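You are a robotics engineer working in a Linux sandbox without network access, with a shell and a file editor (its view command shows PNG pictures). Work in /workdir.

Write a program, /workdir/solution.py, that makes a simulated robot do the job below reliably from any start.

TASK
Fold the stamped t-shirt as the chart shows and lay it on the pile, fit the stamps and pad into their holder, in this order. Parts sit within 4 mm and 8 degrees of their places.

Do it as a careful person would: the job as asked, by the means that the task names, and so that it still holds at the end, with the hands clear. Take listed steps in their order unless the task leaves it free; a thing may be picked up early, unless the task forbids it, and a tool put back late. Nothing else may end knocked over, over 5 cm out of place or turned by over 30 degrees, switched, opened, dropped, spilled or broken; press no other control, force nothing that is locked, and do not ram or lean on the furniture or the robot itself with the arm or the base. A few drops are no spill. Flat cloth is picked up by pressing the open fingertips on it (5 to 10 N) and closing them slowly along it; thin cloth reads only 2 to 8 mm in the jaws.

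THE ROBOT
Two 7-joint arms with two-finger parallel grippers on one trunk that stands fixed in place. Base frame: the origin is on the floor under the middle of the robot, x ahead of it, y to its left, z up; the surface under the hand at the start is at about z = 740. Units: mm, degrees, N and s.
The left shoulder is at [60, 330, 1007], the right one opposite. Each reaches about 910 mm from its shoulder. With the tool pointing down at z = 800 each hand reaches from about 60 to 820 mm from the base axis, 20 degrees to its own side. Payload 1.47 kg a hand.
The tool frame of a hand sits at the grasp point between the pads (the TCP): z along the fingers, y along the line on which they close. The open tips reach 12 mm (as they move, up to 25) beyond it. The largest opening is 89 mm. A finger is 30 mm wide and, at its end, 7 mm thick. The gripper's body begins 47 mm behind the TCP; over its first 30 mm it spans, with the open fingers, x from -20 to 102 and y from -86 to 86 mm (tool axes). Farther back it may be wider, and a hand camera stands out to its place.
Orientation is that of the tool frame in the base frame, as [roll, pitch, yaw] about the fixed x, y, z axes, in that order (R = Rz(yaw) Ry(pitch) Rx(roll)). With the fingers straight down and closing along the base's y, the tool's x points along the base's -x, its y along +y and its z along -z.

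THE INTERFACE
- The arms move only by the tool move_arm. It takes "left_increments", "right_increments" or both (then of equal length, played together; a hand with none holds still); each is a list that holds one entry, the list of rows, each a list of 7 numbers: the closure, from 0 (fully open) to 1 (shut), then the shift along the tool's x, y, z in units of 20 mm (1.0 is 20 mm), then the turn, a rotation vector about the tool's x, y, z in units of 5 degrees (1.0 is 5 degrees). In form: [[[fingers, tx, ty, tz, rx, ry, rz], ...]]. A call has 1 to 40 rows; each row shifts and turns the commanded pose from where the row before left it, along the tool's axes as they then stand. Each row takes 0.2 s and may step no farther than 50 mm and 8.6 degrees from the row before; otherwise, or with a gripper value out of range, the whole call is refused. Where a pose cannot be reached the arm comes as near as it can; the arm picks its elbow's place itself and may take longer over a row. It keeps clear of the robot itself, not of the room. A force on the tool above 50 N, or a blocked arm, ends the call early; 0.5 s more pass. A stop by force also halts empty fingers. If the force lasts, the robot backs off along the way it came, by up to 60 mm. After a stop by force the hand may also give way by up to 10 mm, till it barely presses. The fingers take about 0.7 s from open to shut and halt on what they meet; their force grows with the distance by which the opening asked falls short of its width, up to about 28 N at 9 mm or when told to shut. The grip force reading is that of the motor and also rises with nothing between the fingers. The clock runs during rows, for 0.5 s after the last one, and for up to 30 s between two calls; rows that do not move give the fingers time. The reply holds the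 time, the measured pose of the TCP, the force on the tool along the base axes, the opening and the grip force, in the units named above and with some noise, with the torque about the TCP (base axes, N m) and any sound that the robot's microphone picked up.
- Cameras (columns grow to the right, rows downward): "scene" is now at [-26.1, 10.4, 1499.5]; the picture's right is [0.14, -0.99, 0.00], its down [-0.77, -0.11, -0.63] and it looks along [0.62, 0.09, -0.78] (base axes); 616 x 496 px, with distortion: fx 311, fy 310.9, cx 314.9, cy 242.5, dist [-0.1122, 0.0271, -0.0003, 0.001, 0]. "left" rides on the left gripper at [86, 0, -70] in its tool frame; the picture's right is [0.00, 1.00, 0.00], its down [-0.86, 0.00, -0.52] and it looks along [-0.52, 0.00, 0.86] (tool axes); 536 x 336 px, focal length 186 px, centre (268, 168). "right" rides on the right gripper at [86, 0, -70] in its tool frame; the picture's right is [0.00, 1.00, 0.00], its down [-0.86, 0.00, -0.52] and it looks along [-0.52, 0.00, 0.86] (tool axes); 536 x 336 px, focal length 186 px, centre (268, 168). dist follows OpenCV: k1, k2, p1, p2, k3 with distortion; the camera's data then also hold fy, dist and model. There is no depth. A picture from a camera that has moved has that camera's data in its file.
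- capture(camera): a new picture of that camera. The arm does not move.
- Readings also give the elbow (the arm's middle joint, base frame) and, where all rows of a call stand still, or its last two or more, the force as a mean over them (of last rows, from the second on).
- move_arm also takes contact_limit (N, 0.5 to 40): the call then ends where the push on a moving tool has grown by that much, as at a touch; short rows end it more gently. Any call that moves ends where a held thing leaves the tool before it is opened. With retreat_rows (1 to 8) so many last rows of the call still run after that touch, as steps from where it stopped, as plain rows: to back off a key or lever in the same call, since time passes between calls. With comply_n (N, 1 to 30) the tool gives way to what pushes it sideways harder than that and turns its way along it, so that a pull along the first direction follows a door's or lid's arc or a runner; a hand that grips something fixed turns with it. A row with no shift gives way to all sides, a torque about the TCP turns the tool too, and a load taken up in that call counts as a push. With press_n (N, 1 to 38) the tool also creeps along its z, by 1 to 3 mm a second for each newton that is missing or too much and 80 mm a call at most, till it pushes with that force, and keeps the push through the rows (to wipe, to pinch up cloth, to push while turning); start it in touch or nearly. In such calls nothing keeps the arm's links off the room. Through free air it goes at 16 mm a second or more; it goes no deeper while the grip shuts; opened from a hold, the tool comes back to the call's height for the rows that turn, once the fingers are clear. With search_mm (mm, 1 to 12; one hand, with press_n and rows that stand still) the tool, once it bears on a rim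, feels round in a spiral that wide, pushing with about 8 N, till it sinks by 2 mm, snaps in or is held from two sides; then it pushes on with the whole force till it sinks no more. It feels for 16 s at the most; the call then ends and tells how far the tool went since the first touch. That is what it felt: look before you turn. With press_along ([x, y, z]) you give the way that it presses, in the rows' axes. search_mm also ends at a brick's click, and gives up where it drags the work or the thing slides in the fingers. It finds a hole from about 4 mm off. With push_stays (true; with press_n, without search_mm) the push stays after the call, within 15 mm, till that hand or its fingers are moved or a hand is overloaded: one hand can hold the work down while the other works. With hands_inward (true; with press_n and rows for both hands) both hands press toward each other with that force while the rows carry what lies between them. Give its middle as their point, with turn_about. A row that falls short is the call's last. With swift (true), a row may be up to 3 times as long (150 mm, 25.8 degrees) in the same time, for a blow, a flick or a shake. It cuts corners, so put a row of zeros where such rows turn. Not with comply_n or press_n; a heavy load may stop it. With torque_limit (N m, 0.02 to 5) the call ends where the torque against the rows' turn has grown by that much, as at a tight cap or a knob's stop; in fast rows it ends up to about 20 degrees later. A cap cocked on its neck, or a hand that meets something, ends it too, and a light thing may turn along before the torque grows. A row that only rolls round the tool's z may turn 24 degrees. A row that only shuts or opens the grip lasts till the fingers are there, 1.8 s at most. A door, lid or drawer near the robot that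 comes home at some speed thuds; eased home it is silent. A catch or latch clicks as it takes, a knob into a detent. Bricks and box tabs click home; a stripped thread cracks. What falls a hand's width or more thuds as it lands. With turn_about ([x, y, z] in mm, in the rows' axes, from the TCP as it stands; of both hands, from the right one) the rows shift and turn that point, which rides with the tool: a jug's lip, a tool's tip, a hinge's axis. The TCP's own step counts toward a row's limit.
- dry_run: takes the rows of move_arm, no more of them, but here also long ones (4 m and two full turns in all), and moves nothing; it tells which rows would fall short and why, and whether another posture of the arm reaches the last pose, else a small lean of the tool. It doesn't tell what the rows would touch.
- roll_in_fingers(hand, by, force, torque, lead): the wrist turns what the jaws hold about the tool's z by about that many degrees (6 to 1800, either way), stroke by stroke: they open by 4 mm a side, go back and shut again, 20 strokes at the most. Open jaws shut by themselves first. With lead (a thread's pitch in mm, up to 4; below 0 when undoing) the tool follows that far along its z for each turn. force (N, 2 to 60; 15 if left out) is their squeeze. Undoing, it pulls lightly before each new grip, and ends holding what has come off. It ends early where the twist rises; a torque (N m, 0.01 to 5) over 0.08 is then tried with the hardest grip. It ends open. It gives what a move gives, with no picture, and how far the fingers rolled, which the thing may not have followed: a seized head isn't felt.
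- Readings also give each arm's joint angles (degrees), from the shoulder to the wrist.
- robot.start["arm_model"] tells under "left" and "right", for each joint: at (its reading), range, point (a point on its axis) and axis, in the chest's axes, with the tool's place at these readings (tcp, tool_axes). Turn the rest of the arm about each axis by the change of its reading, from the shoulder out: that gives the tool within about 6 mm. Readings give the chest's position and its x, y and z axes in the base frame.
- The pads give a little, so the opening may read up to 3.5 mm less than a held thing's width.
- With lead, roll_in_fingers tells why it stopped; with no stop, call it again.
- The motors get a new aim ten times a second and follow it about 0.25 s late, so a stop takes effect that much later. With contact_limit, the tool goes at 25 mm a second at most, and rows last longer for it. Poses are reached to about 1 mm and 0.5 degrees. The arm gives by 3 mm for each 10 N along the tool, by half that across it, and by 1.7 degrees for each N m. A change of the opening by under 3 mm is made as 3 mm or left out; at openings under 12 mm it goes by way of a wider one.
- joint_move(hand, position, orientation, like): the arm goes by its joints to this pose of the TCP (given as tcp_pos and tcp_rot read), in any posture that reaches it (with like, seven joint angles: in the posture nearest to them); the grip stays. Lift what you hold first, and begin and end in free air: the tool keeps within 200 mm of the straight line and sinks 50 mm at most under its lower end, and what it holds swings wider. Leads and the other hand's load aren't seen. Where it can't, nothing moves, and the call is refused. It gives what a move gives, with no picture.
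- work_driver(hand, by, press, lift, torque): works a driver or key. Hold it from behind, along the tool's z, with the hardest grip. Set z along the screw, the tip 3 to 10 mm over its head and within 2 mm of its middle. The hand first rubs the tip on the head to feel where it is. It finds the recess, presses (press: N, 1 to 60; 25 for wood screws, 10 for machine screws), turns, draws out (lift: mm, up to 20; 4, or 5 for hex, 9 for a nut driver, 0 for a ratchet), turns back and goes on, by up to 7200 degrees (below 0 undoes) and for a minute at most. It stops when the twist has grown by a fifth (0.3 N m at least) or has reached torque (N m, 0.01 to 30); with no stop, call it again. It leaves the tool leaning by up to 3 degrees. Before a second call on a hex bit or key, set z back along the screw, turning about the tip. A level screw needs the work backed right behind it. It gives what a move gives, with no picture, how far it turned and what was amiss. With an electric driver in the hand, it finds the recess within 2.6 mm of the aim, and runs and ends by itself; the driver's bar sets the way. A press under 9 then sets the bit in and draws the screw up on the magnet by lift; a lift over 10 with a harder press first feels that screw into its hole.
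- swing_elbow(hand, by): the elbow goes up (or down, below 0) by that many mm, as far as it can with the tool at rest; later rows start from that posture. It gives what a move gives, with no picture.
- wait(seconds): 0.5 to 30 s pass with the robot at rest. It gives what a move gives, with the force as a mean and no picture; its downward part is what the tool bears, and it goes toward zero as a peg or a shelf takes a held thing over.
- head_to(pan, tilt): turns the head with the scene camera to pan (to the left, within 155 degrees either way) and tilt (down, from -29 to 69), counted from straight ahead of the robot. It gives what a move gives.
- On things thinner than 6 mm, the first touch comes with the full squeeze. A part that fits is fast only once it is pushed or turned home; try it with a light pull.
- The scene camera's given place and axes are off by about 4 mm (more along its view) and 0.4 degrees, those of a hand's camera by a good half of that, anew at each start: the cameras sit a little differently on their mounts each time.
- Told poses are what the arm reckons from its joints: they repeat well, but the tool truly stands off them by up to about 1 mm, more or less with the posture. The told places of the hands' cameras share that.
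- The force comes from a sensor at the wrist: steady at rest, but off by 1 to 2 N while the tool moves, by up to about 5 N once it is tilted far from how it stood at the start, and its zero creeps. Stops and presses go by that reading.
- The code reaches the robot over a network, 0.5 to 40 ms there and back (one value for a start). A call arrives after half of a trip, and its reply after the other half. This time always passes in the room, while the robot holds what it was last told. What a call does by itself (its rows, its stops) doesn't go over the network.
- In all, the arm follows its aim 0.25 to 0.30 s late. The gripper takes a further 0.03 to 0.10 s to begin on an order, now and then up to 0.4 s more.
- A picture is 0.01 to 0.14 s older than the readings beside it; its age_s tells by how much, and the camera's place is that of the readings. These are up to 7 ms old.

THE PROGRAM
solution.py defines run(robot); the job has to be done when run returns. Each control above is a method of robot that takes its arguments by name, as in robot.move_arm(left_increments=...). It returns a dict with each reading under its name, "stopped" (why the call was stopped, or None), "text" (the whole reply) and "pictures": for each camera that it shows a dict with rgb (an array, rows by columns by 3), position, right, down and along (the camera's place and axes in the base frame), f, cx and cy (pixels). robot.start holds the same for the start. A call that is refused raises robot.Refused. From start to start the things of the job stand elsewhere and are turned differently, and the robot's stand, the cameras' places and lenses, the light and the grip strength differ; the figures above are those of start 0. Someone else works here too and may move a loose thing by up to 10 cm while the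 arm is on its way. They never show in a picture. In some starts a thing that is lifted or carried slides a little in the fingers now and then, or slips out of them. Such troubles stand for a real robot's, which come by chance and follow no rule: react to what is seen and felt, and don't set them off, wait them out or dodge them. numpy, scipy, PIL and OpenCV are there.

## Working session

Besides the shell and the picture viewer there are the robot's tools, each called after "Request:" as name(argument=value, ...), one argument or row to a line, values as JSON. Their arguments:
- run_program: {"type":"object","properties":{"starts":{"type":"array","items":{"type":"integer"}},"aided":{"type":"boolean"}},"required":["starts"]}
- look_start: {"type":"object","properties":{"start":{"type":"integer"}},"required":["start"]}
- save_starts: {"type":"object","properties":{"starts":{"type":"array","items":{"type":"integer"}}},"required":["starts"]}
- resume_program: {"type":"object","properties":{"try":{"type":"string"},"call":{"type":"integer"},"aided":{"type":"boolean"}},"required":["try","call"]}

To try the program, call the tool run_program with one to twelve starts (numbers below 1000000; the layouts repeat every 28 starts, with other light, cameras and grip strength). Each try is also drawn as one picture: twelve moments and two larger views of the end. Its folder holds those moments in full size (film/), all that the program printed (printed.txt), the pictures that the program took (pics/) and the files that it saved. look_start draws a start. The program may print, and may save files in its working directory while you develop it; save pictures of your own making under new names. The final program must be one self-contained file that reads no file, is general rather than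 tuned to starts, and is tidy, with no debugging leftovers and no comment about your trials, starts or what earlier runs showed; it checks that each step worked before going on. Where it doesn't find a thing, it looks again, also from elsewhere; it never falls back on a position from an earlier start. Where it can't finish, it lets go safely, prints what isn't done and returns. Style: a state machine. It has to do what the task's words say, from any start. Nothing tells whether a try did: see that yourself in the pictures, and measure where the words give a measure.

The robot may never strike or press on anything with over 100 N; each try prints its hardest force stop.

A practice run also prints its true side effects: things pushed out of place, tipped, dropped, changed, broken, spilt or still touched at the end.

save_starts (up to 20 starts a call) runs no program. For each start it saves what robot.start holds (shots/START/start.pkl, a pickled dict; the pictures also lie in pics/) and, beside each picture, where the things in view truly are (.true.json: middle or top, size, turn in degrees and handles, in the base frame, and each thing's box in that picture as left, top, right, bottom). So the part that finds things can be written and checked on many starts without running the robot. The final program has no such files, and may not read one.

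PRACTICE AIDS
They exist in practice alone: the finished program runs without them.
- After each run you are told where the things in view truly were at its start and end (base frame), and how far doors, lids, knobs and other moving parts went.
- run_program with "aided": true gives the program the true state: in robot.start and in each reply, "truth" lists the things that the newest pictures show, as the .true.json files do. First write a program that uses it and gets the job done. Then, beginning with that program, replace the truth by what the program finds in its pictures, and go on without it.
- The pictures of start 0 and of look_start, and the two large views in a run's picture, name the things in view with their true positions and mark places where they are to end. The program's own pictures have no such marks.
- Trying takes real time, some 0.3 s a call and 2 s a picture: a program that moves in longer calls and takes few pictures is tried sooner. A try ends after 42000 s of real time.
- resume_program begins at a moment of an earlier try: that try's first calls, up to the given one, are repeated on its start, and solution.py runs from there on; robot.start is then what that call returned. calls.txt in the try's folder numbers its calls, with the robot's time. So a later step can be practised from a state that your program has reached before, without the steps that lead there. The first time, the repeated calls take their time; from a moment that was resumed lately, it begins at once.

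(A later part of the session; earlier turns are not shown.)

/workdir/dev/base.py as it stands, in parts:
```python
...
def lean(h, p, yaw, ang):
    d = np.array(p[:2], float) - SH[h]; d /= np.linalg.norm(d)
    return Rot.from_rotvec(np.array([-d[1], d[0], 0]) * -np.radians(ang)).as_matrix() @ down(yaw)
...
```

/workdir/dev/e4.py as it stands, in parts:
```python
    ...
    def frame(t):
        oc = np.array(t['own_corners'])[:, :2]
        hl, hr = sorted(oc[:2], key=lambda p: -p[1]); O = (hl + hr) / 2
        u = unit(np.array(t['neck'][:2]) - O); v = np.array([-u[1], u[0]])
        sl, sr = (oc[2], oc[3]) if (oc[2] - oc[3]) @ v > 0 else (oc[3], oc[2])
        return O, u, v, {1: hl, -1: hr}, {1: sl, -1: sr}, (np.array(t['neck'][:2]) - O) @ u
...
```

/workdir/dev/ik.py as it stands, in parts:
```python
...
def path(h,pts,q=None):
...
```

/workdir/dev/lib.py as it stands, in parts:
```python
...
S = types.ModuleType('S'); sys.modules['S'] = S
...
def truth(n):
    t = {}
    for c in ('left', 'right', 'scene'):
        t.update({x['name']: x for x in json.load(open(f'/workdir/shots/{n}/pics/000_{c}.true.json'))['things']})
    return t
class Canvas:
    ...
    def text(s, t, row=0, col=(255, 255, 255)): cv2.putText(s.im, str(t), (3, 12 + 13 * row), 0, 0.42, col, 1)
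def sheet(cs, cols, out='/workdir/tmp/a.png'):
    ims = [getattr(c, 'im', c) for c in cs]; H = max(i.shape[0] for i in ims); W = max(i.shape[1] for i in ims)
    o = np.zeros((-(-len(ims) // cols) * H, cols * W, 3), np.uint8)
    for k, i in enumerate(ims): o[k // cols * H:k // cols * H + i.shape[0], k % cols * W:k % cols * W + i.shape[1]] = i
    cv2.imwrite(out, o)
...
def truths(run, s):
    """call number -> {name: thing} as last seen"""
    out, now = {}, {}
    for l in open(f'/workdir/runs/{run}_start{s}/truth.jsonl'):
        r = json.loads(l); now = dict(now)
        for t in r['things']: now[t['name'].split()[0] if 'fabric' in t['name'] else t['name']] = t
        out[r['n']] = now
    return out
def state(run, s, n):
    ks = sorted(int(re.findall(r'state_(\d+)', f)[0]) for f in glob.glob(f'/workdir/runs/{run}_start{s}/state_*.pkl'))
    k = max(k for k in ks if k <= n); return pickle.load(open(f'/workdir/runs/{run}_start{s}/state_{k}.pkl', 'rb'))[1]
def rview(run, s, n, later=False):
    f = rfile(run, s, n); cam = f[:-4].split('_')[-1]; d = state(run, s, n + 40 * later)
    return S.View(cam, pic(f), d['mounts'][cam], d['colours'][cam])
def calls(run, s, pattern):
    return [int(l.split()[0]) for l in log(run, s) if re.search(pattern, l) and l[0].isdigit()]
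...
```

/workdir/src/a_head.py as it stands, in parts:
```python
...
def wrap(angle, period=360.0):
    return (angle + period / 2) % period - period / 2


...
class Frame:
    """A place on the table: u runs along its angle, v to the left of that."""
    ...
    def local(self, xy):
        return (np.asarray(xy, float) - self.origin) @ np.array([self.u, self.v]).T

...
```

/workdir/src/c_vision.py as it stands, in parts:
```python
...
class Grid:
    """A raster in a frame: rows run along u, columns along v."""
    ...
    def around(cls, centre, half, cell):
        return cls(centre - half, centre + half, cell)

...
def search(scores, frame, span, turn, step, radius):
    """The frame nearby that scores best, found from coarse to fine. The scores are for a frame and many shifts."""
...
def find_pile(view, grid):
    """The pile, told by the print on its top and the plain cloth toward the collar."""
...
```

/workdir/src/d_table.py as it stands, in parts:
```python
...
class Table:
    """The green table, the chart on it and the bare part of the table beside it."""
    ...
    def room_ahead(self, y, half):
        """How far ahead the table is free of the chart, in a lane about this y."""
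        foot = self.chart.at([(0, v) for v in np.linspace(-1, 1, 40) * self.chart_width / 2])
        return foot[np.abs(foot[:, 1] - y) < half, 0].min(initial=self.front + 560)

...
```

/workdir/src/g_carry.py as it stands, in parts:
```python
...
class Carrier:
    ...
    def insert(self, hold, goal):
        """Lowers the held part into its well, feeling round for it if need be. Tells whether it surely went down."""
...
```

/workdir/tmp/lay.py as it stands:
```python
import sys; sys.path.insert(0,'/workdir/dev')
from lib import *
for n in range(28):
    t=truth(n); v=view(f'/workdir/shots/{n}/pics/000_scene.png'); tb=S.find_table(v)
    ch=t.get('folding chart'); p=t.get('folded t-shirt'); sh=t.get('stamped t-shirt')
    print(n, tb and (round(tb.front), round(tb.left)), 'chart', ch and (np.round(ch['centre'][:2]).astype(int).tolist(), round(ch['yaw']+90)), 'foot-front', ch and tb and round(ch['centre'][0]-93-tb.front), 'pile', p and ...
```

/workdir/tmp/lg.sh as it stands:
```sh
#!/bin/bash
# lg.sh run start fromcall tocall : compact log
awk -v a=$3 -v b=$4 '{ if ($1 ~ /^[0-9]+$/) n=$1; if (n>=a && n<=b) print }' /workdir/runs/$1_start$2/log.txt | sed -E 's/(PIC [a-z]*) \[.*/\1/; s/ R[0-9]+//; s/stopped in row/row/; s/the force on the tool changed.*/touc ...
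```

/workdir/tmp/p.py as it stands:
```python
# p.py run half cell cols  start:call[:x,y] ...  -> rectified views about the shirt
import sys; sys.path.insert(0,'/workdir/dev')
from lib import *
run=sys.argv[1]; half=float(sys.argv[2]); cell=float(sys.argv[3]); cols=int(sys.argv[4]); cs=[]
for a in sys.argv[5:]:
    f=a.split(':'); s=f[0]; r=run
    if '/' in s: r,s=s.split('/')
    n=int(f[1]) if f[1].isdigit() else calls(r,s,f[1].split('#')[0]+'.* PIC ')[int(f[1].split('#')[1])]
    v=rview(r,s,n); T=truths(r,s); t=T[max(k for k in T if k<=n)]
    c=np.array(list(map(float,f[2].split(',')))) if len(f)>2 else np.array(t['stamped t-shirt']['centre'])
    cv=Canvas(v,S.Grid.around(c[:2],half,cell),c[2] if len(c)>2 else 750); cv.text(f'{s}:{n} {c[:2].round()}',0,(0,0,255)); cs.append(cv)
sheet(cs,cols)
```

```bash
cd /workdir && tmp/lg.sh 016 336 0 60 200
```

```text
== STACK call 1 t 299
2 travel<close_view 6 t302 r[536, 2, 1028] j[22, -9, 94] o88.8 F[0, 0, 0] 
3 close_view PIC right
  .. packet ('(531.9,11.5,-1.1)', [215, 186])
4 travel<pinch 12 t306 l[424, 82, 844] j[51, 3, 119] o46.3 F[0, 0, 0] r[422, -55, 846] j[20, 6, 122] o46.3 F[0, 0, 0] 
5 pinch 2 t308 l[425, 83, 785] j[44, -11, 127] o46.3 F[0, 0, 0] r[422, -56, 784] j[19, 3, 123] o46.3 F[0, 0, 1] 
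6 pinch 10 t311 l[447, 79, 774] j[39, -15, 129] o4.8 F[-2, 1, 8] r[444, -53, 773] j[17, 1, 123] o4.1 F[-2, 0, 6] 
7 sweep 9 t313 l[454, 81, 1015] j[45, 12, 112] o4.3 F[0, -1, -1] r[454, -56, 1016] j[18, 7, 120] o3.1 F[0, 1, 0] 
8 sweep 12 t316 l[330, -189, 993] j[55, -20, 166] o4.3 F[0, 0, 0] r[332, -326, 995] j[-5, 3, 86] o3.1 F[0, 1, 0] 
9 sweep 14 t320 l[576, -185, 819] j[38, -32, 146] o4.3 F[-2, 0, 2] r[580, -322, 820] j[-5, 13, 78] o3.1 F[-1, 1, 1] 
10 release 7 t321 l[593, -183, 867] j[42, -34, 146] o36.5 F[0, 0, 0] r[598, -321, 870] j[-6, 11, 80] o36.5 F[0, 0, 0] 
== RETURN_PILE call 10 t 321
11 travel<rest 17 t326 l[169, 728, 903] j[10, 1, 119] o36.5 F[0, 0, 0] 
12 travel<close_view 5 t327 r[483, -258, 1038] j[-1, 0, 90] o88.8 F[0, 0, 0] 
13 close_view PIC right
  .. packet ('(481.6,-251.3,176.7)', [232, 224])
  .. sight_pile pile(481.6,-251.3,176.7)
14 travel<shove 21 t333 l[490, -106, 829] j[62, -41, -30] o88.8 F[0, 0, 0] r[473, -397, 831] j[-19, 34, 49] o88.8 F[0, 0, 1] 
15 shove 3 t335 l[489, -105, 761] j[55, -47, -29] o88.8 F[0, 0, 0] r[474, -396, 761] j[-16, 44, 40] o88.8 F[0, 0, 1] 
16 shove 35 t342 l[348, -194, 831] j[17, -48, 78] o88.8 F[0, 0, 0] r[614, -308, 831] j[-8, 14, 16] o88.8 F[0, 0, 1] 
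  .. shove ([('left', 270, 180, 0), ('right', 450, 0, 0)], '(481.6,-251.3,176.7)', '(481.6,-251.3,246.7)')
== RETURN_PILE call 16 t 342
17 travel<rest 16 t346 l[167, 729, 902] j[-30, -4, 40] o88.8 F[0, 0, 0] 
18 rest<close_view joint_move t347 l[167, 729, 902] j[-3, 0, 37] o88.8 F[0, 0, 0] 
19 travel<close_view 6 t349 r[484, -252, 1039] j[-5, -1, 27] o88.8 F[0, 0, 0] 
20 close_view PIC right
  .. packet ('(477.1,-246.8,238.9)', [233, 222])
  .. sight_pile pile(477.1,-246.8,238.9)
21 travel<shove 18 t353 l[566, -105, 832] j[53, -21, -77] o88.8 F[0, 0, 0] r[392, -388, 830] j[-22, 36, 70] o88.8 F[0, 0, 1] 
22 shove 3 t354 l[562, -106, 760] j[49, -23, -78] o88.8 F[0, 0, 0] r[392, -388, 760] j[-24, 62, 48] o88.8 F[0, 0, 1] 
23 shove 40 t363 l[350, -197, 762] j[-30, -3, 53] o89.5 F[-2, 1, 2] r[604, -295, 761] j[-12, 18, 12] o88.8 F[1, 0, 1] 
24 shove 5 t364 l[323, -186, 831] j[-35, -9, 57] o88.8 F[-1, 0, 0] r[631, -306, 831] j[-12, 17, 14] o88.8 F[-1, 0, 0] 
  .. shove ([('left', 180, 180, 0), ('right', 360, 0, 0)], '(477.1,-246.8,238.9)', '(477.1,-246.8,338.7)')
== RETURN_PILE call 24 t 364
25 travel<rest 16 t368 l[167, 730, 907] j[-69, -22, 58] o88.8 F[0, 0, 0] 
26 rest<close_view joint_move t370 l[167, 729, 908] j[-2, 0, 41] o88.8 F[0, 0, 0] 
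27 travel<close_view 6 t372 r[480, -248, 1039] j[-10, -2, 26] o88.8 F[-1, 0, 0] 
28 close_view PIC right
  .. packet ('(477.8,-236.9,326.6)', [239, 216])
  .. sight_pile pile(477.8,-236.9,326.6)
29 travel<shove 14 t375 r[365, -109, 830] j[0, -42, -66] o88.8 F[0, 0, 0] 
30 shove 3 t377 r[367, -108, 761] j[-1, -57, -52] o88.8 F[0, 0, 1] 
31 shove 19 t381 r[428, -275, 830] j[-22, -62, -91] o88.8 F[0, 0, 1] 
  .. shove ([('right', 180, 0, -45)], '(477.8,-236.9,326.6)', '(558.4,-384.7,335.0)')
== RETURN_PILE call 31 t 381
32 travel<close_view 8 t383 r[559, -381, 1039] j[-38, 4, -92] o88.8 F[0, 0, 1] 
33 close_view PIC right
  .. packet ('(569.8,-344.6,351.2)', [228, 215])
  .. sight_pile pile(569.8,-344.6,351.2)
34 travel<shove 7 t385 r[634, -209, 829] j[-30, -2, -63] o88.8 F[0, 0, 0] 
35 shove 3 t386 r[634, -208, 761] j[-29, 0, -62] o88.8 F[0, 0, 1] 
36 shove 15 t390 r[601, -267, 829] j[-33, -4, -63] o88.8 F[-1, 0, 0] 
  .. shove ([('right', 90, 0, -43)], '(569.8,-344.6,351.2)', '(530.6,-399.9,347.9)')
== RETURN_PILE call 36 t 390
37 travel<close_view 6 t392 r[533, -396, 1039] j[-43, -1, -71] o88.8 F[0, 0, 0] 
38 close_view PIC right
  .. packet ('(550.6,-407.9,360.0)', [232, 228])
  .. sight_pile pile(550.6,-407.9,360.0)
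!! TROUBLE the pile cannot be turned here
39 let_go 1 t394 l[167, 730, 908] j[-3, 0, 41] o88.8 F[-1, 0, 0] r[532, -397, 1039] j[-43, -1, -71] o88.8 F[0, 0, 0] 
40 let_go 3 t395 l[167, 730, 908] j[-3, 0, 41] o60.0 F[0, 0, 0] r[532, -397, 1039] j[-43, -1, -71] o60.0 F[0, 0, 0] 
== RETURN_PILE call 40 t 395
41 travel<close_view 3 t396 r[552, -406, 1038] j[-44, 4, -75] o88.8 F[0, 0, 0] 
42 close_view PIC right
  .. packet ('(550.6,-408.9,360.0)', [232, 226])
  .. sight_pile pile(550.6,-408.9,360.0)
!! TROUBLE the pile cannot be turned here
43 let_go 1 t397 l[167, 730, 908] j[-3, 0, 41] o60.0 F[-1, 0, 0] r[552, -406, 1038] j[-44, 4, -75] o88.8 F[0, 0, 0] 
44 let_go 3 t399 l[167, 730, 908] j[-3, 0, 41] o60.0 F[0, 0, 0] r[552, -406, 1038] j[-44, 4, -75] o60.0 F[0, 0, 0] 
== RETURN_PILE call 44 t 399
45 travel<close_view 3 t400 r[552, -407, 1038] j[-44, 3, -74] o88.8 F[0, 0, 0] 
46 close_view PIC right
  .. packet ('(550.6,-408.4,360.0)', [232, 225])
  .. sight_pile pile(550.6,-408.4,360.0)
!! TROUBLE the pile cannot be turned here
47 let_go 1 t401 l[167, 730, 908] j[-3, 0, 41] o60.0 F[0, 0, 0] r[552, -406, 1038] j[-44, 3, -74] o88.8 F[0, 0, 0] 
48 let_go 3 t402 l[167, 730, 908] j[-3, 0, 41] o60.0 F[-1, 0, 0] r[552, -406, 1038] j[-44, 3, -74] o60.0 F[0, 0, 0] 
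== RETURN_PILE call 48 t 402
49 travel<rest 9 t404 r[168, -637, 905] j[-53, -35, -42] o60.0 F[0, 0, 0] 
50 rest joint_move t406 r[168, -637, 905] j[-2, -1, -71] o60.0 F[-1, 0, 0] 
51 look_toward head_to t408 
52 look_toward PIC scene
== END t 407.6 real 1096
```

View /workdir/runs/016_start336/film.png

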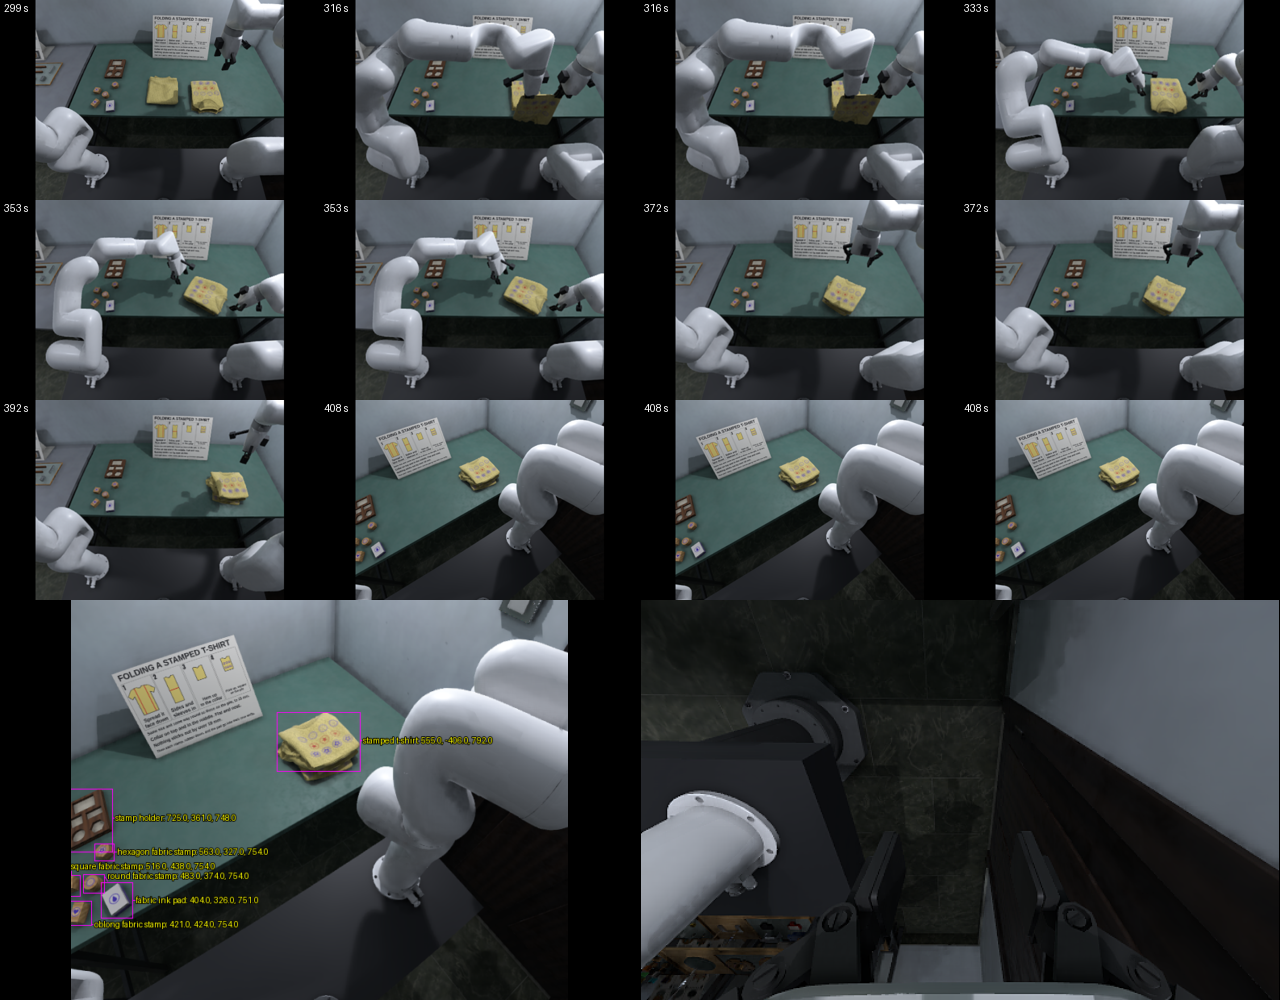

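```bash
cd /workdir && python3 tmp/p.py 016 175 0.85 3 336:3 336:13:483,-252,790 336:20:483,-252,790 336:28:483,-252,790 336:33:560,-350,790 336:38:550,-405,790; python3 - <<'E'
import json
for l in open('/workdir/runs/016_start336/truth.jsonl'):
    r=json.loads(l)
    if r['n'] in (3,13,20,28,33,38):
        print(r['n'],[(t['name'][:6],t['centre'],t.get('yaw'),t.get('own_corners')) for t in r['things'] if 'shirt' in t['name']])
E
```

```text
3 [('stampe', [526.0, 15.0, 753.0], None, [[621.0, -38.0, 757.0], [625.0, 40.0, 754.0], [558.0, 70.0, 752.0], [555.0, -58.0, 750.0]]), ('folded', [483.0, -254.0, 771.0], 90.0, None), ('folded', [469.0, -252.0, 750.0], 88.0, None)]
13 [('stampe', [481.0, -257.0, 792.0], None, [[414.0, -360.0, 742.0], [405.0, -209.0, 788.0], [432.0, -186.0, 802.0], [417.0, -368.0, 780.0]]), ('folded', [483.0, -254.0, 771.0], 90.0, None), ('folded', [469.0, -252.0, 750.0], 88.0, None)]
20 [('stampe', [484.0, -250.0, 792.0], None, [[548.0, -364.0, 742.0], [406.0, -294.0, 788.0], [398.0, -260.0, 802.0], [549.0, -356.0, 776.0]]), ('folded', [483.0, -247.0, 771.0], 152.0, None), ('folded', [481.0, -260.0, 750.0], 149.0, None)]
28 [('stampe', [485.0, -237.0, 792.0], None, [[603.0, -180.0, 742.0], [525.0, -317.0, 788.0], [491.0, -324.0, 802.0], [593.0, -177.0, 771.0]]), ('folded', [479.0, -240.0, 771.0], -121.0, None), ('folded', [481.0, -237.0, 750.0], -130.0, None)]
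33 [('stampe', [574.0, -340.0, 792.0], None, [[657.0, -226.0, 742.0], [644.0, -396.0, 787.0], [616.0, -417.0, 802.0], [648.0, -239.0, 773.0]]), ('folded', [569.0, -345.0, 771.0], -96.0, None), ('folded', [566.0, -332.0, 750.0], -109.0, None)]
38 [('stampe', [555.0, -406.0, 792.0], None, [[617.0, -280.0, 742.0], [632.0, -450.0, 787.0], [608.0, -475.0, 802.0], [612.0, -294.0, 773.0]]), ('folded', [550.0, -411.0, 771.0], -87.0, None), ('folded', [547.0, -405.0, 750.0], -101.0, None)]
```

View /workdir/tmp/a.png

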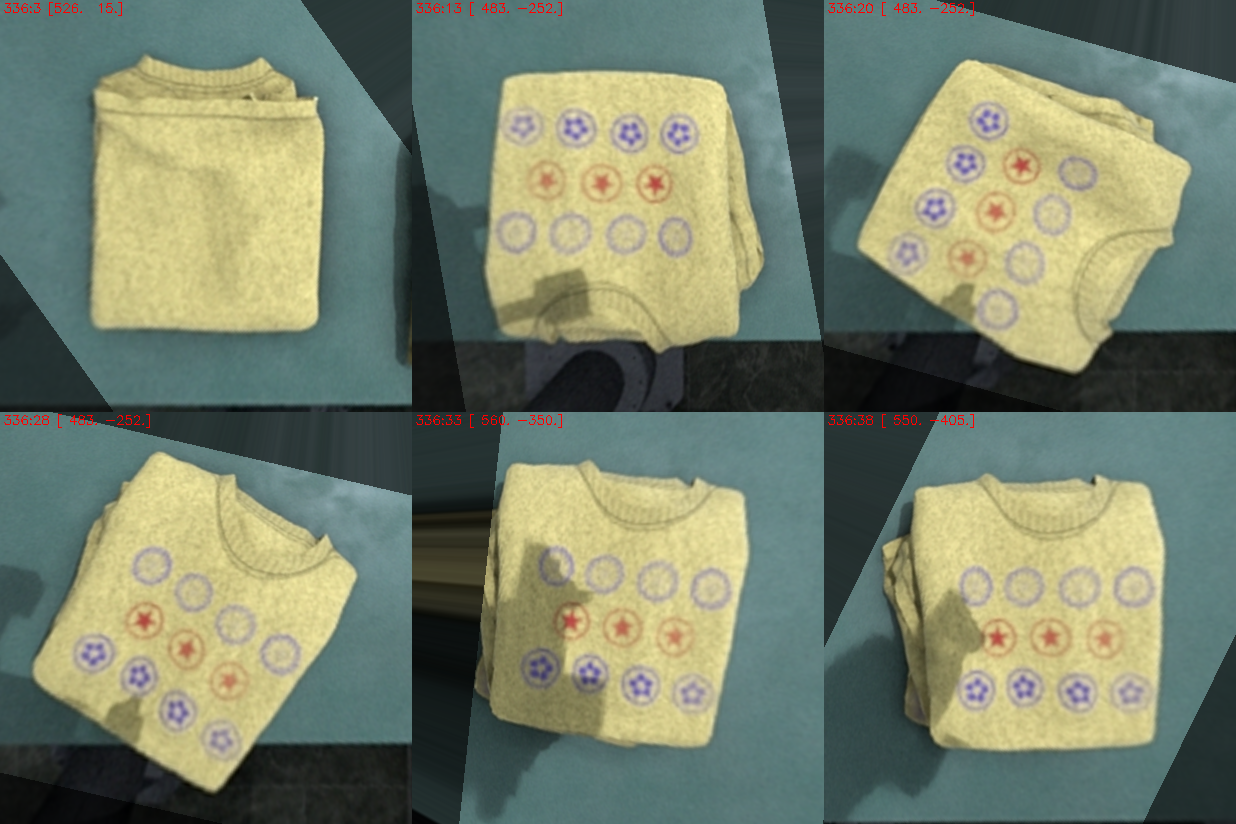

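```bash
cd /workdir
cat tmp/t10.py; python3 tmp/t10.py 014 336 337 341 350 354 360 362; python3 tmp/lay.py
```

```text
import sys; sys.path.insert(0,'/workdir/dev')
from lib import *
run=sys.argv[1]
for s in sys.argv[2:]:
    ns=calls(run,s,'fold_sides.* PIC '); T=truths(run,s); hem=None
    for k,n in enumerate(ns[:3]):
        v=rview(run,s,n); d=state(run,s,n); 
        if hem is None: hem=S.Frame(*d['hem'])
        g=S.Grid((-60,-270),(500,270),1.5,hem); c=S.Cloth(v,g,745,np.ones(g.shape,bool))
        l=hem.local(c.points); t=T[max(k for k in T if k<=n)]['stamped t-shirt']
        e=[(round(l[abs(l[:,0]-a)<8,1].max()),round(l[abs(l[:,0]-a)<8,1].min())) for a in (20,100,200,300,375)]
        if k!=1: print(s,k,e,'ends',round(np.median([l[abs(l[:,1]-b)<3,0].min() for b in (-60,-30,0,30,60)])),round(l[:,0].max()),'neck',hem.local(t['neck'][:2]).round(),'hem',hem.local(np.array(t['own_corners'])[:2,:2]).round().tolist())
336 0 [(160, -158), (160, -161), (160, -164), (205, -197), (195, -177)] ends -3 443 neck [424.  -8.] hem [[9.0, -154.0], [5.0, 157.0]]
336 2 [(92, -92), (94, -102), (91, -101), (87, -96), (84, -96)] ends 0 446 neck [428. -11.] hem [[6.0, -48.0], [13.0, 29.0]]
337 0 [(159, -159), (162, -162), (164, -162), (221, -210), (201, -177)] ends -3 437 neck [424.   1.] hem [[8.0, -160.0], [3.0, 150.0]]
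337 2 [(93, -88), (98, -87), (99, -85), (99, -84), (99, -81)] ends 1 444 neck [430.   7.] hem [[11.0, -35.0], [12.0, 28.0]]
341 0 [(158, -159), (160, -159), (162, -160), (208, -200), (195, -188)] ends -3 437 neck [424.   1.] hem [[7.0, -151.0], [6.0, 147.0]]
341 2 [(90, -96), (96, -101), (100, -99), (102, -93), (105, -90)] ends -8 435 neck [422.   2.] hem [[5.0, -40.0], [6.0, 27.0]]
350 0 [(160, -159), (160, -161), (162, -161), (195, -200), (198, -176)] ends -2 441 neck [426.  -1.] hem [[6.0, -159.0], [7.0, 150.0]]
350 2 [(90, -97), (91, -98), (88, -93), (87, -86), (87, -83)] ends -4 441 neck [428.   9.] hem [[5.0, -44.0], [3.0, 28.0]]
354 0 [(160, -161), (161, -161), (161, -163), (192, -210), (190, -183)] ends -2 436 neck [421.  -6.] hem [[0.0, -158.0], [1.0, 155.0]]
354 2 [(92, -93), (96, -92), (99, -94), (101, -93), (101, -93)] ends -7 437 neck [421.   6.] hem [[3.0, -33.0], [6.0, 31.0]]
360 0 [(159, -156), (162, -160), (162, -164), (198, -201), (195, -195)] ends 0 441 neck [430.   1.] hem [[9.0, -148.0], [10.0, 154.0]]
360 2 [(86, -107), (87, -105), (87, -102), (85, -95), (85, -95)] ends -3 438 neck [427.   9.] hem [[7.0, -49.0], [5.0, 30.0]]
362 0 [(146, -159), (164, -162), (162, -161), (198, -209), (182, -176)] ends -3 438 neck [421.  -4.] hem [[5.0, -150.0], [44.0, 123.0]]
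362 2 [(86, -78), (93, -84), (90, -89), (87, -87), (87, -83)] ends -3 434 neck [420.   2.] hem [[-3.0, -54.0], [42.0, 35.0]]
0 (348, 596) chart None foot-front None pile None heap [640, -99]
1 (252, 516) chart ([797, -275], -2) foot-front 452 pile ([493, -465], 13) heap [570, -185]
2 (352, 504) chart None foot-front None pile None heap [570, -195]
3 (392, 460) chart None foot-front None pile None heap [629, -202]
4 (292, 156) chart None foot-front None pile None heap [604, -591]
5 (300, 544) chart None foot-front None pile None heap [583, -172]
6 (356, 496) chart None foot-front None pile None heap [585, -134]
7 (348, 64) chart None foot-front None pile None heap [654, -648]
8 (196, 556) chart None foot-front None pile None heap [400, -165]
9 (288, 544) chart None foot-front None pile None heap [598, -203]
10 (316, 460) chart None foot-front None pile None heap [540, -232]
11 (348, 500) chart None foot-front None pile None heap [631, -130]
12 (252, 500) chart None foot-front None pile None heap [551, -147]
13 (348, 400) chart ([927, -319], -2) foot-front 486 pile ([620, -644], 12) heap [647, -322]
14 (288, 348) chart ([840, -367], -11) foot-front 459 pile ([494, -609], 5) heap [572, -430]
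15 (240, 492) chart None foot-front None pile None heap [455, -224]
16 (248, 492) chart ([793, -196], 2) foot-front 452 pile None heap [474, -188]
17 (344, 404) chart None foot-front None pile None heap [549, -266]
18 (300, 560) chart ([864, -94], 6) foot-front 471 pile None heap [615, -123]
19 (344, 404) chart None foot-front None pile None heap [535, -327]
20 (200, 540) chart ([716, -263], 2) foot-front 423 pile ([387, -398], 24) heap [512, -183]
21 (204, 551) chart None foot-front None pile None heap [479, -81]
22 (304, 452) chart ([847, -360], -11) foot-front 450 pile ([513, -531], 7) heap [561, -195]
23 (304, 556) chart None foot-front None pile None heap [532, -147]
24 (300, 164) chart None foot-front None pile None heap [529, -539]
25 (300, 360) chart None foot-front None pile ([550, -640], -1) heap [615, -352]
26 (252, 500) chart None foot-front None pile None heap [537, -199]
27 (348, 260) chart None foot-front None pile None heap [648, -466]
```

```bash
cd /workdir && for s in 336 337 341 350 354 360 362 339; do echo $s $(grep -E "^==|PIC scene" runs/014_start$s/log.txt | awk '/FLATTEN/{f=1} /FETCH|RETURN/{f=0} f' | awk '{if($1=="==")printf "%s ", substr($2,1,9); else printf "%s ", $1}'); done
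```

```text
336 FLATTEN 123 FLATTEN 130 FOLD_SIDE 131 FOLD_SIDE 139 FOLD_SIDE 146 FOLD_HEM
337 FLATTEN 95 FLATTEN 102 FOLD_SIDE 103 FOLD_SIDE 110 FOLD_SIDE 118 FOLD_HEM
341 FLATTEN 77 FLATTEN 84 FOLD_SIDE 85 FOLD_SIDE 92 FOLD_SIDE 100 FOLD_HEM
350 FLATTEN 130 FLATTEN 137 FOLD_SIDE 138 FOLD_SIDE 145 FOLD_SIDE 153 FOLD_HEM
354 FLATTEN 101 FLATTEN 108 FOLD_SIDE 109 FOLD_SIDE 117 FOLD_SIDE 125 FOLD_HEM
360 FLATTEN 147 FLATTEN 156 FOLD_SIDE 157 FOLD_SIDE 164 FOLD_SIDE 172 FOLD_HEM FOLD_HEM FOLD_HEM FOLD_HEM
362 FLATTEN 98 FLATTEN 109 FOLD_SIDE 110 FOLD_SIDE 117 FOLD_SIDE 126 FOLD_HEM
339 FLATTEN 111 FLATTEN 118 FOLD_SIDE 119 FOLD_SIDE 126 FOLD_SIDE FOLD_SIDE FOLD_SIDE FOLD_SIDE FOLD_SIDE FOLD_SIDE FOLD_SIDE FOLD_SIDE
```

```bash
cd /workdir && cat > tmp/t13.py <<'E'
# t13.py run cell pattern#k,... starts : rectified views in the hem's frame
import sys; sys.path.insert(0,'/workdir/dev')
from lib import *
run=sys.argv[1]; cell=float(sys.argv[2]); cs=[]
for pat in sys.argv[3].split(','):
  for s in sys.argv[4:]:
    try: n=calls(run,s,pat.split('#')[0]+'.* PIC ')[int(pat.split('#')[1])]
    except IndexError: cs.append(np.zeros((2,2,3),np.uint8)); continue
    v=rview(run,s,n); d=state(run,s,n); hem=S.Frame(*d['hem']) if d['hem'] else S.Frame(np.array([d['table'][0],d['lane']]))
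    cv=Canvas(v,S.Grid((-30,-230),(470,230),cell,hem),745); cv.text(f'{s}:{n}',0,(0,0,255)); cs.append(cv)
sheet(cs,len(sys.argv)-4)
E
python3 tmp/t13.py 014 1.8 'fold_sides#0,fold_sides#1,fold_sides#2' 336 337 341 350 354 360
```

```text
(no output)
```

View /workdir/tmp/a.png

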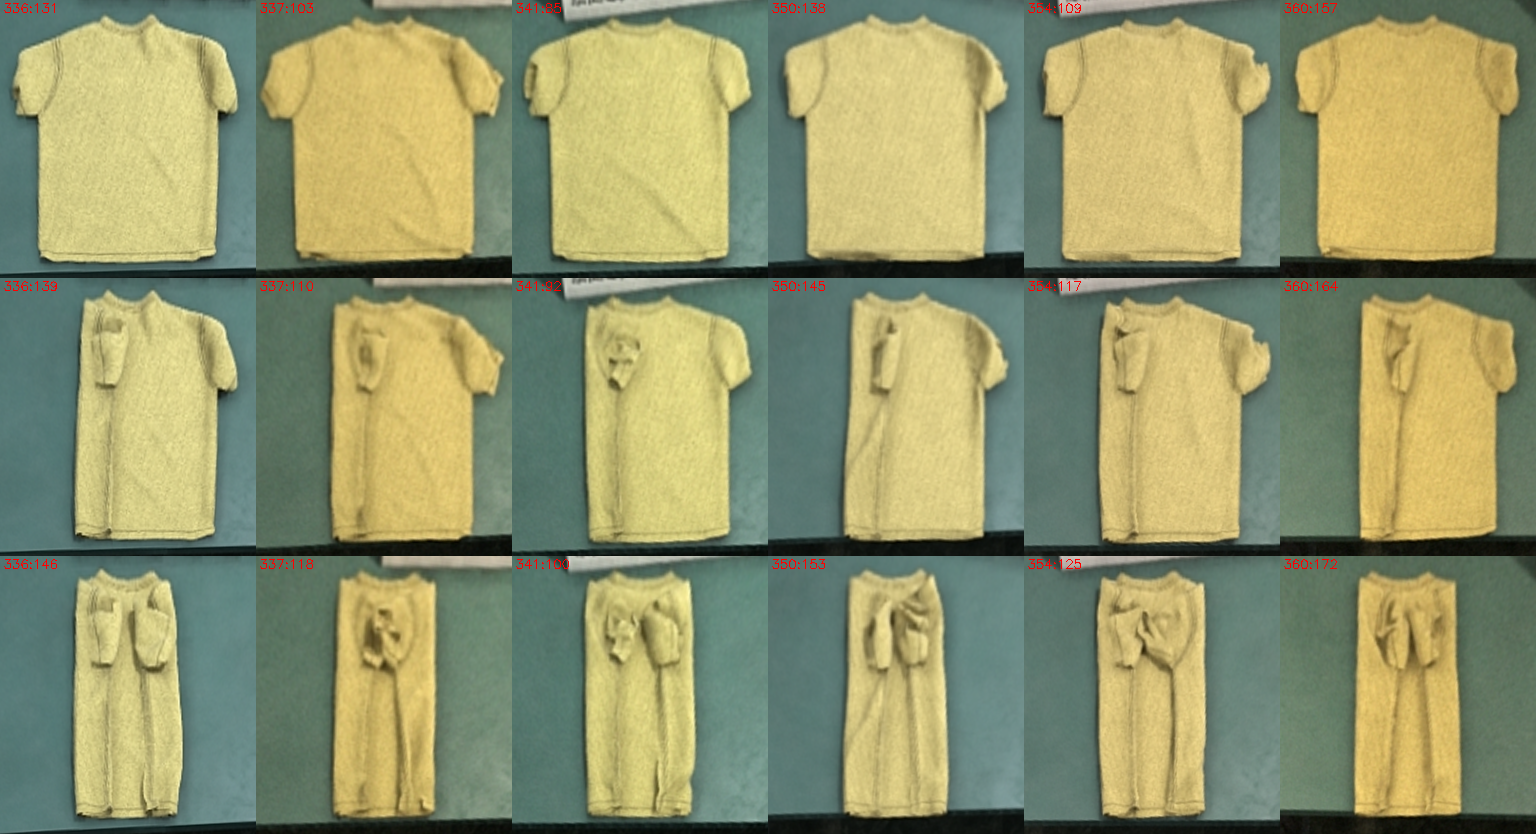

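```bash
cd /workdir && tmp/lg.sh 014 339 119 137 230; echo; tmp/lg.sh 014 360 172 180 230; echo; tmp/lg.sh 014 362 98 108 230; grep -h '"n": 13,' runs/016_start336/truth.jsonl | grep -o '"top_z": [0-9.]*'; sed -n 1,40p dev/ik.py
```

```text
119 look_toward PIC scene
  .. hem (395.9,-56.8,-1.8)
120 travel<pinch 15 t216 l[746, 108, 832] j[42, -41, -150] o40.4 F[0, 1, -1] r[420, 94, 830] j[43, -28, 70] o40.0 F[1, 0, 0] 
121 pinch 2 t216 l[743, 105, 774] j[41, -42, -148] o40.4 F[0, 0, 1] r[421, 94, 774] j[38, -32, 73] o40.0 F[1, 0, 1] 
122 pinch 10 t219 l[746, 90, 768] j[40, -42, -148] o4.4 F[-1, 2, 7] r[421, 78, 768] j[38, -32, 72] o2.8 F[0, 2, 7] 
123 fold_side<fold_sides 8 t221 l[733, -38, 773] j[39, -44, -137] o4.4 F[0, 0, 2] r[416, -9, 774] j[40, -28, 64] o2.8 F[0, 0, 2] 
124 release 7 t223 l[731, -53, 820] j[40, -44, -136] o30.4 F[0, 0, 0] r[415, -25, 824] j[48, -20, 57] o30.0 F[0, 0, 0] 
== FOLD_SIDES call 124 t 223
125 travel<rest 16 t228 l[171, 730, 906] j[19, 3, -122] o30.4 F[0, 0, 0] r[173, -729, 906] j[-10, -1, 44] o30.0 F[0, 0, 0] 
126 look_toward PIC scene
  .. hem (389.9,-57.1,-1.9)
127 travel<pinch 16 t232 l[411, -208, 832] j[38, -31, 71] o40.4 F[0, 0, 0] r[729, -282, 833] j[3, -3, 175] o40.0 F[0, 0, 0] 
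128 pinch 2 t234 l[412, -208, 774] j[35, -33, 73] o40.4 F[0, 0, 0] r[729, -281, 772] j[2, -2, 175] o40.0 F[0, 0, 0] 
129 pinch 10 t236 l[414, -193, 767] j[35, -33, 72] o2.4 F[0, -1, 6] r[732, -264, 768] j[2, -2, 175] o2.8 F[-1, -1, 7] 
130 fold_side<fold_sides 8 t239 l[414, -108, 774] j[36, -31, 69] o2.4 F[0, 0, 1] r[734, -57, 774] j[1, -1, 175] o2.8 F[1, 0, 6] 
131 release 7 t241 l[415, -92, 823] j[41, -27, 66] o29.6 F[0, 0, 0] r[733, -44, 822] j[1, -1, 174] o30.0 F[0, 0, 1] 
== FOLD_SIDES call 131 t 241
132 travel<rest 15 t241 l[415, -92, 830] j[42, -27, 66] o29.6 F[0, 0, 0] r[732, -43, 871] j[1, -1, 174] o30.0 F[0, 0, -2] 
!! TROUBLE the left hand fell short
133 let_go 3 t242 l[414, -92, 851] j[43, -25, 64] o29.6 F[0, 0, 0] r[733, -43, 876] j[1, -1, 174] o30.0 F[0, 0, 0] 
134 let_go 3 t244 l[415, -93, 851] j[43, -25, 64] o59.6 F[0, 0, 0] r[733, -43, 876] j[0, -1, 174] o60.0 F[0, 0, 0] 
== FOLD_SIDES call 134 t 244
135 travel<rest 15 t245 l[415, -92, 851] j[43, -25, 64] o59.6 F[0, 0, 0] r[733, -43, 876] j[0, -1, 174] o60.0 F[0, 0, 0] 
!! TROUBLE the left hand fell short
136 let_go 2 t245 l[415, -92, 851] j[43, -25, 64] o59.6 F[0, 0, 0] r[733, -43, 876] j[0, -1, 174] o60.0 F[0, 0, 0] 
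137 let_go 3 t246 l[415, -93, 851] j[43, -25, 64] o59.6 F[0, 0, 0] r[733, -43, 876] j[0, -1, 174] o60.0 F[0, 0, 0] 
== FOLD_SIDES call 137 t 246

172 look_toward PIC scene
  .. hem (287.0,-120.2,1.4)
== FOLD_HEM call 172 t 338
173 travel<pinch 14 t341 l[287, -50, 837] j[50, 9, 141] o39.7 F[0, -1, -1] r[290, -192, 838] j[33, 42, 82] o40.3 F[0, 0, 1] 
174 pinch 2 t342 l[287, -49, 778] j[40, -9, 153] o39.7 F[0, 0, 0] r[292, -190, 778] j[36, 51, 75] o40.3 F[0, 0, 0] 
175 pinch 10 t345 l[306, -53, 771] j[36, -12, 153] o3.2 F[-2, 0, 8] r[308, -188, 770] j[36, 49, 75] o2.9 F[-2, 0, 8] 
176 fold_hem<fold_hem 23 t349 l[226, -49, 773] j[41, -8, 160] o3.2 F[0, 0, -1] r[236, -193, 776] j[-57, -45, 141] o2.9 F[0, 0, 0] 
!! TROUBLE the left hand fell short
177 let_go 1 t350 l[226, -49, 773] j[41, -8, 160] o19.2 F[0, 0, -1] 
178 let_go 1 t350 r[236, -193, 776] j[-57, -45, 141] o18.9 F[0, 0, 0] 
179 let_go 6 t352 l[226, -49, 875] j[49, 27, 136] o19.2 F[0, 0, -1] r[235, -193, 873] j[-40, -31, 143] o18.9 F[0, 0, 1] 
180 let_go 3 t354 l[226, -49, 874] j[49, 27, 136] o60.5 F[0, 0, -1] r[236, -193, 873] j[-40, -31, 143] o60.0 F[0, 0, 0] 
== FOLD_HEM call 180 t 354

98 look_toward PIC scene
  .. tips [([651, -291], -50, 0.28), ([648, 154], 54, 0.31), ([358, -264], -131, 0.35), ([314, 32], 147, 0.36), ([561, 119], 144, 0.36)]
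  .. hem (329.4,-116.5,8.2)
99 travel<pinch 13 t165 l[316, 17, 832] j[47, -1, -31] o39.6 F[0, 0, 0] r[359, -250, 834] j[31, 17, -96] o40.0 F[0, 0, 0] 
100 pinch 2 t166 l[316, 17, 773] j[42, -18, -18] o40.0 F[0, 0, 0] r[358, -252, 774] j[35, 9, -90] o40.0 F[0, 0, 0] 
101 pinch 10 t168 l[334, 18, 767] j[39, -22, -18] o2.8 F[-2, 0, 7] r[378, -248, 767] j[35, 2, -85] o2.8 F[-2, 0, 6] 
102 abreast move_arm REFUSED the controller broke the call off; the robot may have moved
103 abreast wait t177 
!! TROUBLE move_arm was refused: the controller broke the call off; the robot may have moved
104 let_go 1 t178 l[305, 76, 802] j[50, 7, -48] o18.8 F[0, 0, 0] 
105 let_go 1 t180 r[305, -194, 803] j[40, 26, -79] o18.8 F[0, 0, 0] 
106 let_go 4 t181 l[304, 76, 874] j[43, 18, -57] o18.8 F[0, 0, 0] r[304, -195, 874] j[34, 25, -81] o18.8 F[0, 0, 0] 
107 let_go 3 t182 l[304, 76, 874] j[43, 18, -57] o60.0 F[0, 0, 0] r[304, -195, 874] j[34, 25, -81] o59.6 F[0, 0, -1] 
== FLATTEN call 107 t 182
108 travel<rest 12 t186 l[172, 730, 905] j[-16, -2, -41] o60.0 F[0, 0, 0] r[169, -729, 904] j[-8, -1, -60] o59.6 F[0, 0, 0] 
"top_z": 815.0
import numpy as np, pickle
from scipy.spatial.transform import Rotation as Rot
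M = pickle.load(open('/workdir/shots/0/start.pkl','rb'))['arm_model']
def fk(h,q):
    m=M[h]; R=np.eye(3); t=np.zeros(3); J=[]; 
    for a,p,q0,qi in zip(m['axis'],m['point'],m['at'],q):
        a=np.array(a)/np.linalg.norm(a); p=np.array(p)+[0,0,1007]
        J.append((R@a,R@p+t))
        Ri=Rot.from_rotvec(a*np.radians(qi-q0)).as_matrix()
        t=R@(p-Ri@p)+t; R=R@Ri
    P=R@(np.array(m['tcp'])+[0,0,1007])+t
    return P,R@np.array(m['tool_axes']).T,J
def ik(h,p,R,q):
    q=np.array(q,float); lo,hi=np.array(M[h]['range']).T
    for i in range(60):
        P,Q,J=fk(h,q)
        e=np.r_[(p-P)/300,Rot.from_matrix(R@Q.T).as_rotvec()]
        if np.linalg.norm(e)<1e-3: break
        A=np.array([np.r_[np.cross(a,P-o)/300,a] for a,o in J]).T
        dq=np.degrees(A.T@np.linalg.solve(A@A.T+1e-3*np.eye(6),e))
        dq*=min(1,8/abs(dq).max())
        q=np.clip(q+dq,lo,hi)
    return q,np.linalg.norm(p-P),np.degrees(np.linalg.norm(e[3:]))
def path(h,pts,q=None):
    q=np.array(M[h]['at']) if q is None else q
    P,Q,_=fk(h,q)
    for p,R in pts:
        p=np.array(p,float); w=Rot.from_matrix(Q.T@R).as_rotvec(); worst=0
        for s in np.linspace(0,1,15)[1:]:
            q,a,b=ik(h,P+(p-P)*s,Q@Rot.from_rotvec(w*s).as_matrix(),q); worst=max(worst,a)
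        P,Q=p,R
        J=fk(h,q)[2]
        print(h,p,'err %.1f %.1f worst %.1f'%(a,b,worst),q.round(),'elbow',J[3][1].round(),'wrist',J[5][1].round())
    return q
```

```bash
cd /workdir && cat > tmp/t14.py <<'E'
import sys; sys.path.insert(0,'/workdir/dev')
from lib import *
import collections
out={}
for f in sorted(glob.glob('/workdir/runs/01[234]_start*/')):
    run,s=re.findall(r'(\d+)_start(\d+)',f)[0]
    try: d=state(run,s,60)
    except Exception as e: continue
    if not d['table'] or not d['lane']: continue
    t=d['table']; T=S.Table(t[0],t[1],t[2],S.Frame(*t[3]),t[4],None)
    out[int(s)%28]=dict(table=t[:5],lane=d['lane'],pile=(d['pile'][1],d['pile'][2]))
for n in range(28):
    if n in out: continue
    fs=[f for f in glob.glob('/workdir/runs/011_start*/') if int(re.findall(r'start(\d+)',f)[0])%28==n]
    print('missing',n,fs)
for n,d in sorted(out.items()):
    t=d['table']; T=S.Table(t[0],t[1],t[2],S.Frame(*t[3]),t[4],None)
    print(n,'front',round(t[0]),'left',round(t[1]),'lane',round(d['lane']),'chart',T.chart.origin.round(),round(T.chart.angle),'room',[round(T.room_ahead(d['lane'],h)-t[0]) for h in (70,160,275)],'pile',d['pile'][0].round(),round(S.wrap(d['pile'][1])))
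pickle.dump(out,open('/workdir/tmp/layouts.pkl','wb'))
E
python3 tmp/t14.py; ls runs/011_start32/ runs/011_start32/pics | head -30
```

```text
missing 6 []
missing 8 ['/workdir/runs/011_start36/']
missing 9 []
missing 10 []
missing 11 []
missing 13 ['/workdir/runs/011_start41/']
missing 16 []
missing 17 ['/workdir/runs/011_start45/']
missing 19 []
missing 22 []
missing 23 []
missing 25 []
0 front 352 left 596 lane 12 chart [ 850. -130.] -2 room [500, 497, 494] pile [ 529. -400.] -21
1 front 260 left 496 lane -60 chart [ 706. -362.] -1 room [560, 449, 447] pile [ 483. -475.] 17
2 front 356 left 512 lane -60 chart [ 842. -304.] 9 room [451, 451, 451] pile [ 622. -529.] 5
3 front 400 left 444 lane -60 chart [ 866. -210.] -9 room [479, 465, 447] pile [ 579. -650.] 17
4 front 304 left 152 lane -113 chart [ 740. -534.] 7 room [560, 560, 417] pile [ 486. -964.] -5
5 front 304 left 552 lane -60 chart [ 784. -144.] 5 room [468, 462, 462] pile [ 502. -505.] 10
7 front 348 left 56 lane -209 chart [ 800. -822.] 7 room [560, 560, 560] pile [ 525. -940.] -22
12 front 240 left 508 lane -60 chart [644. -92.] 10 room [386, 379, 379] pile [ 449. -541.] 15
14 front 296 left 348 lane -60 chart [ 742. -340.] -12 room [560, 472, 447] pile [ 484. -617.] 9
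15 front 252 left 492 lane -60 chart [ 668. -126.] -2 room [416, 412, 408] pile [ 476. -536.] 33
18 front 304 left 560 lane -60 chart [782. -96.] 5 room [469, 460, 457] pile [ 527. -560.] 29
20 front 208 left 560 lane 19 chart [ 636. -272.] 1 room [423, 423, 423] pile [ 379. -400.] 27
21 front 200 left 556 lane -60 chart [ 612. -288.] 1 room [407, 407, 407] pile [ 417. -533.] -20
24 front 300 left 156 lane -109 chart [ 714. -556.] -5 room [560, 560, 430] pile [ 488. -844.] 31
26 front 256 left 504 lane -60 chart [ 712. -330.] 6 room [433, 433, 433] pile [ 445. -603.] 10
27 front 348 left 256 lane -60 chart [ 760. -428.] -6 room [560, 434, 422] pile [ 698. -816.] 12
runs/011_start32/:
calls.txt
film
film.png
pics
printed.txt
solution.py
truth.json

runs/011_start32/pics:
000_left.json
000_left.png
000_right.json
000_right.png
000_scene.json
000_scene.png
003_scene.json
003_scene.png
005_scene.json
005_scene.png
006_scene.json
006_scene.png
008_right.json
008_right.png
011_right.json
011_right.png
013_right.json
013_right.png
016_right.json
016_right.png
```

```bash
cd /workdir && cat > tmp/t15.py <<'E'
import glob,re,sys
out=[]
for f in glob.glob(f'/workdir/runs/{sys.argv[1]}_start*/log.txt'):
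    last=(0,0); 
    for l in open(f):
        m=re.search(r' t(\d+) R(\d+)',l)
        if m:
            t,R=map(int,m.groups()); out.append((R-last[1],t-last[0],f.split('/')[-2],' '.join(l.split()[:3])[:50])); last=(t,R)
for o in sorted(out)[::-1][:14]: print(o)
E
python3 tmp/t15.py 014; grep -c REFUSED runs/0*/log.txt | grep -v ':0'; grep -n -B1 -A1 "broke" runs/007_start102/*.txt | cut -c1-200 | head
```

```text
(609, 9, '014_start362', '103 abreast<flatten<flatten wait')
(523, 9, '014_start341', '150 slide_pile<return_pile 40')
(511, 5, '014_start360', '143 abreast<open_out<open_out 24')
(490, 8, '014_start337', '157 slide_pile<return_pile 40')
(487, 8, '014_start362', '157 slide_pile<return_pile 40')
(426, 8, '014_start336', '176 slide_pile<return_pile 37')
(401, 6, '014_start350', '127 abreast<open_out<open_out 25')
(371, 9, '014_start354', '164 slide_pile<return_pile 40')
(367, 10, '014_start341', '67 trail<open_out<open_out 39')
(367, 9, '014_start337', '84 pinch<pinch_sleeve<open_out<open_out 10')
(363, 7, '014_start360', '151 abreast<flatten<flatten 34')
(348, 9, '014_start336', '112 pinch<pinch_sleeve<open_out<open_out 10')
(347, 9, '014_start360', '135 pinch<pinch_sleeve<open_out<open_out 10')
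(343, 8, '014_start350', '119 pinch<pinch_sleeve<open_out<open_out 10')
runs/014_start362/log.txt:1
runs/007_start102/printed.txt-21-    raise Refused(got["refused"])
runs/007_start102/printed.txt:22:Refused: the controller broke the call off; the robot may have moved
```

```bash
cd /workdir
cat > tmp/t16.py <<'E'
import sys; sys.path.insert(0,'/workdir/dev')
from lib import *
T=truths('016',336)
for n in (13,20,28,33,38,42):
    v=rview('016',336,n)
    slabs=[t for l in open('/workdir/runs/016_start336/truth.jsonl') for r in [json.loads(l)] if r['n']==n for t in r['things'] if t['name']=='folded t-shirt']
    top=max(slabs,key=lambda t:t['centre'][2]); f=S.Frame(np.array(top['centre'][:2]),top['yaw']+90)
    import dataclasses
    for h in (40,62):
        S.PILE=dataclasses.replace(S.PILE,height=h)
        p=S.find_pile(v,S.Grid.around(f.origin,200,2.0))
        print(n,h,p and (f.local(p.frame.origin).round(1),round(S.wrap(p.frame.angle-f.angle),1)),end=' | ')
    print()
E
python3 tmp/t16.py; python3 tmp/t11.py 2>&1 | tail -45
```

```text
13 40 (array([ 25.1, -21.8]), np.float64(-2.4)) | 13 62 (array([ 25. , -14.1]), np.float64(-2.6)) | 
20 40 (array([ 24.8, -22.4]), np.float64(-2.9)) | 20 62 (array([ 25.1, -15. ]), np.float64(-2.6)) | 
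28 40 (array([ 17.8, -14.3]), np.float64(-3.8)) | 28 62 (array([ 25.1, -10.9]), np.float64(-3.7)) | 
33 40 (array([ 26.1, -16.6]), np.float64(-3.3)) | 33 62 (array([ 25.9, -11.8]), np.float64(-2.8)) | 
38 40 (array([ 24.2, -17.9]), np.float64(-3.6)) | 38 62 (array([ 26.4, -10.8]), np.float64(-3.6)) | 
42 40 (array([ 22.6, -18.3]), np.float64(-4.2)) | 42 62 (array([ 26.8, -11.8]), np.float64(-3.6)) | 
Traceback (most recent call last):
  File "/workdir/tmp/t11.py", line 3, in <module>
    run=sys.argv[1]; SH={p.name.split()[0]:p for p in (*S.PARTS,S.HOLDER)}
        ~~~~~~~~^^^
IndexError: list index out of range
```

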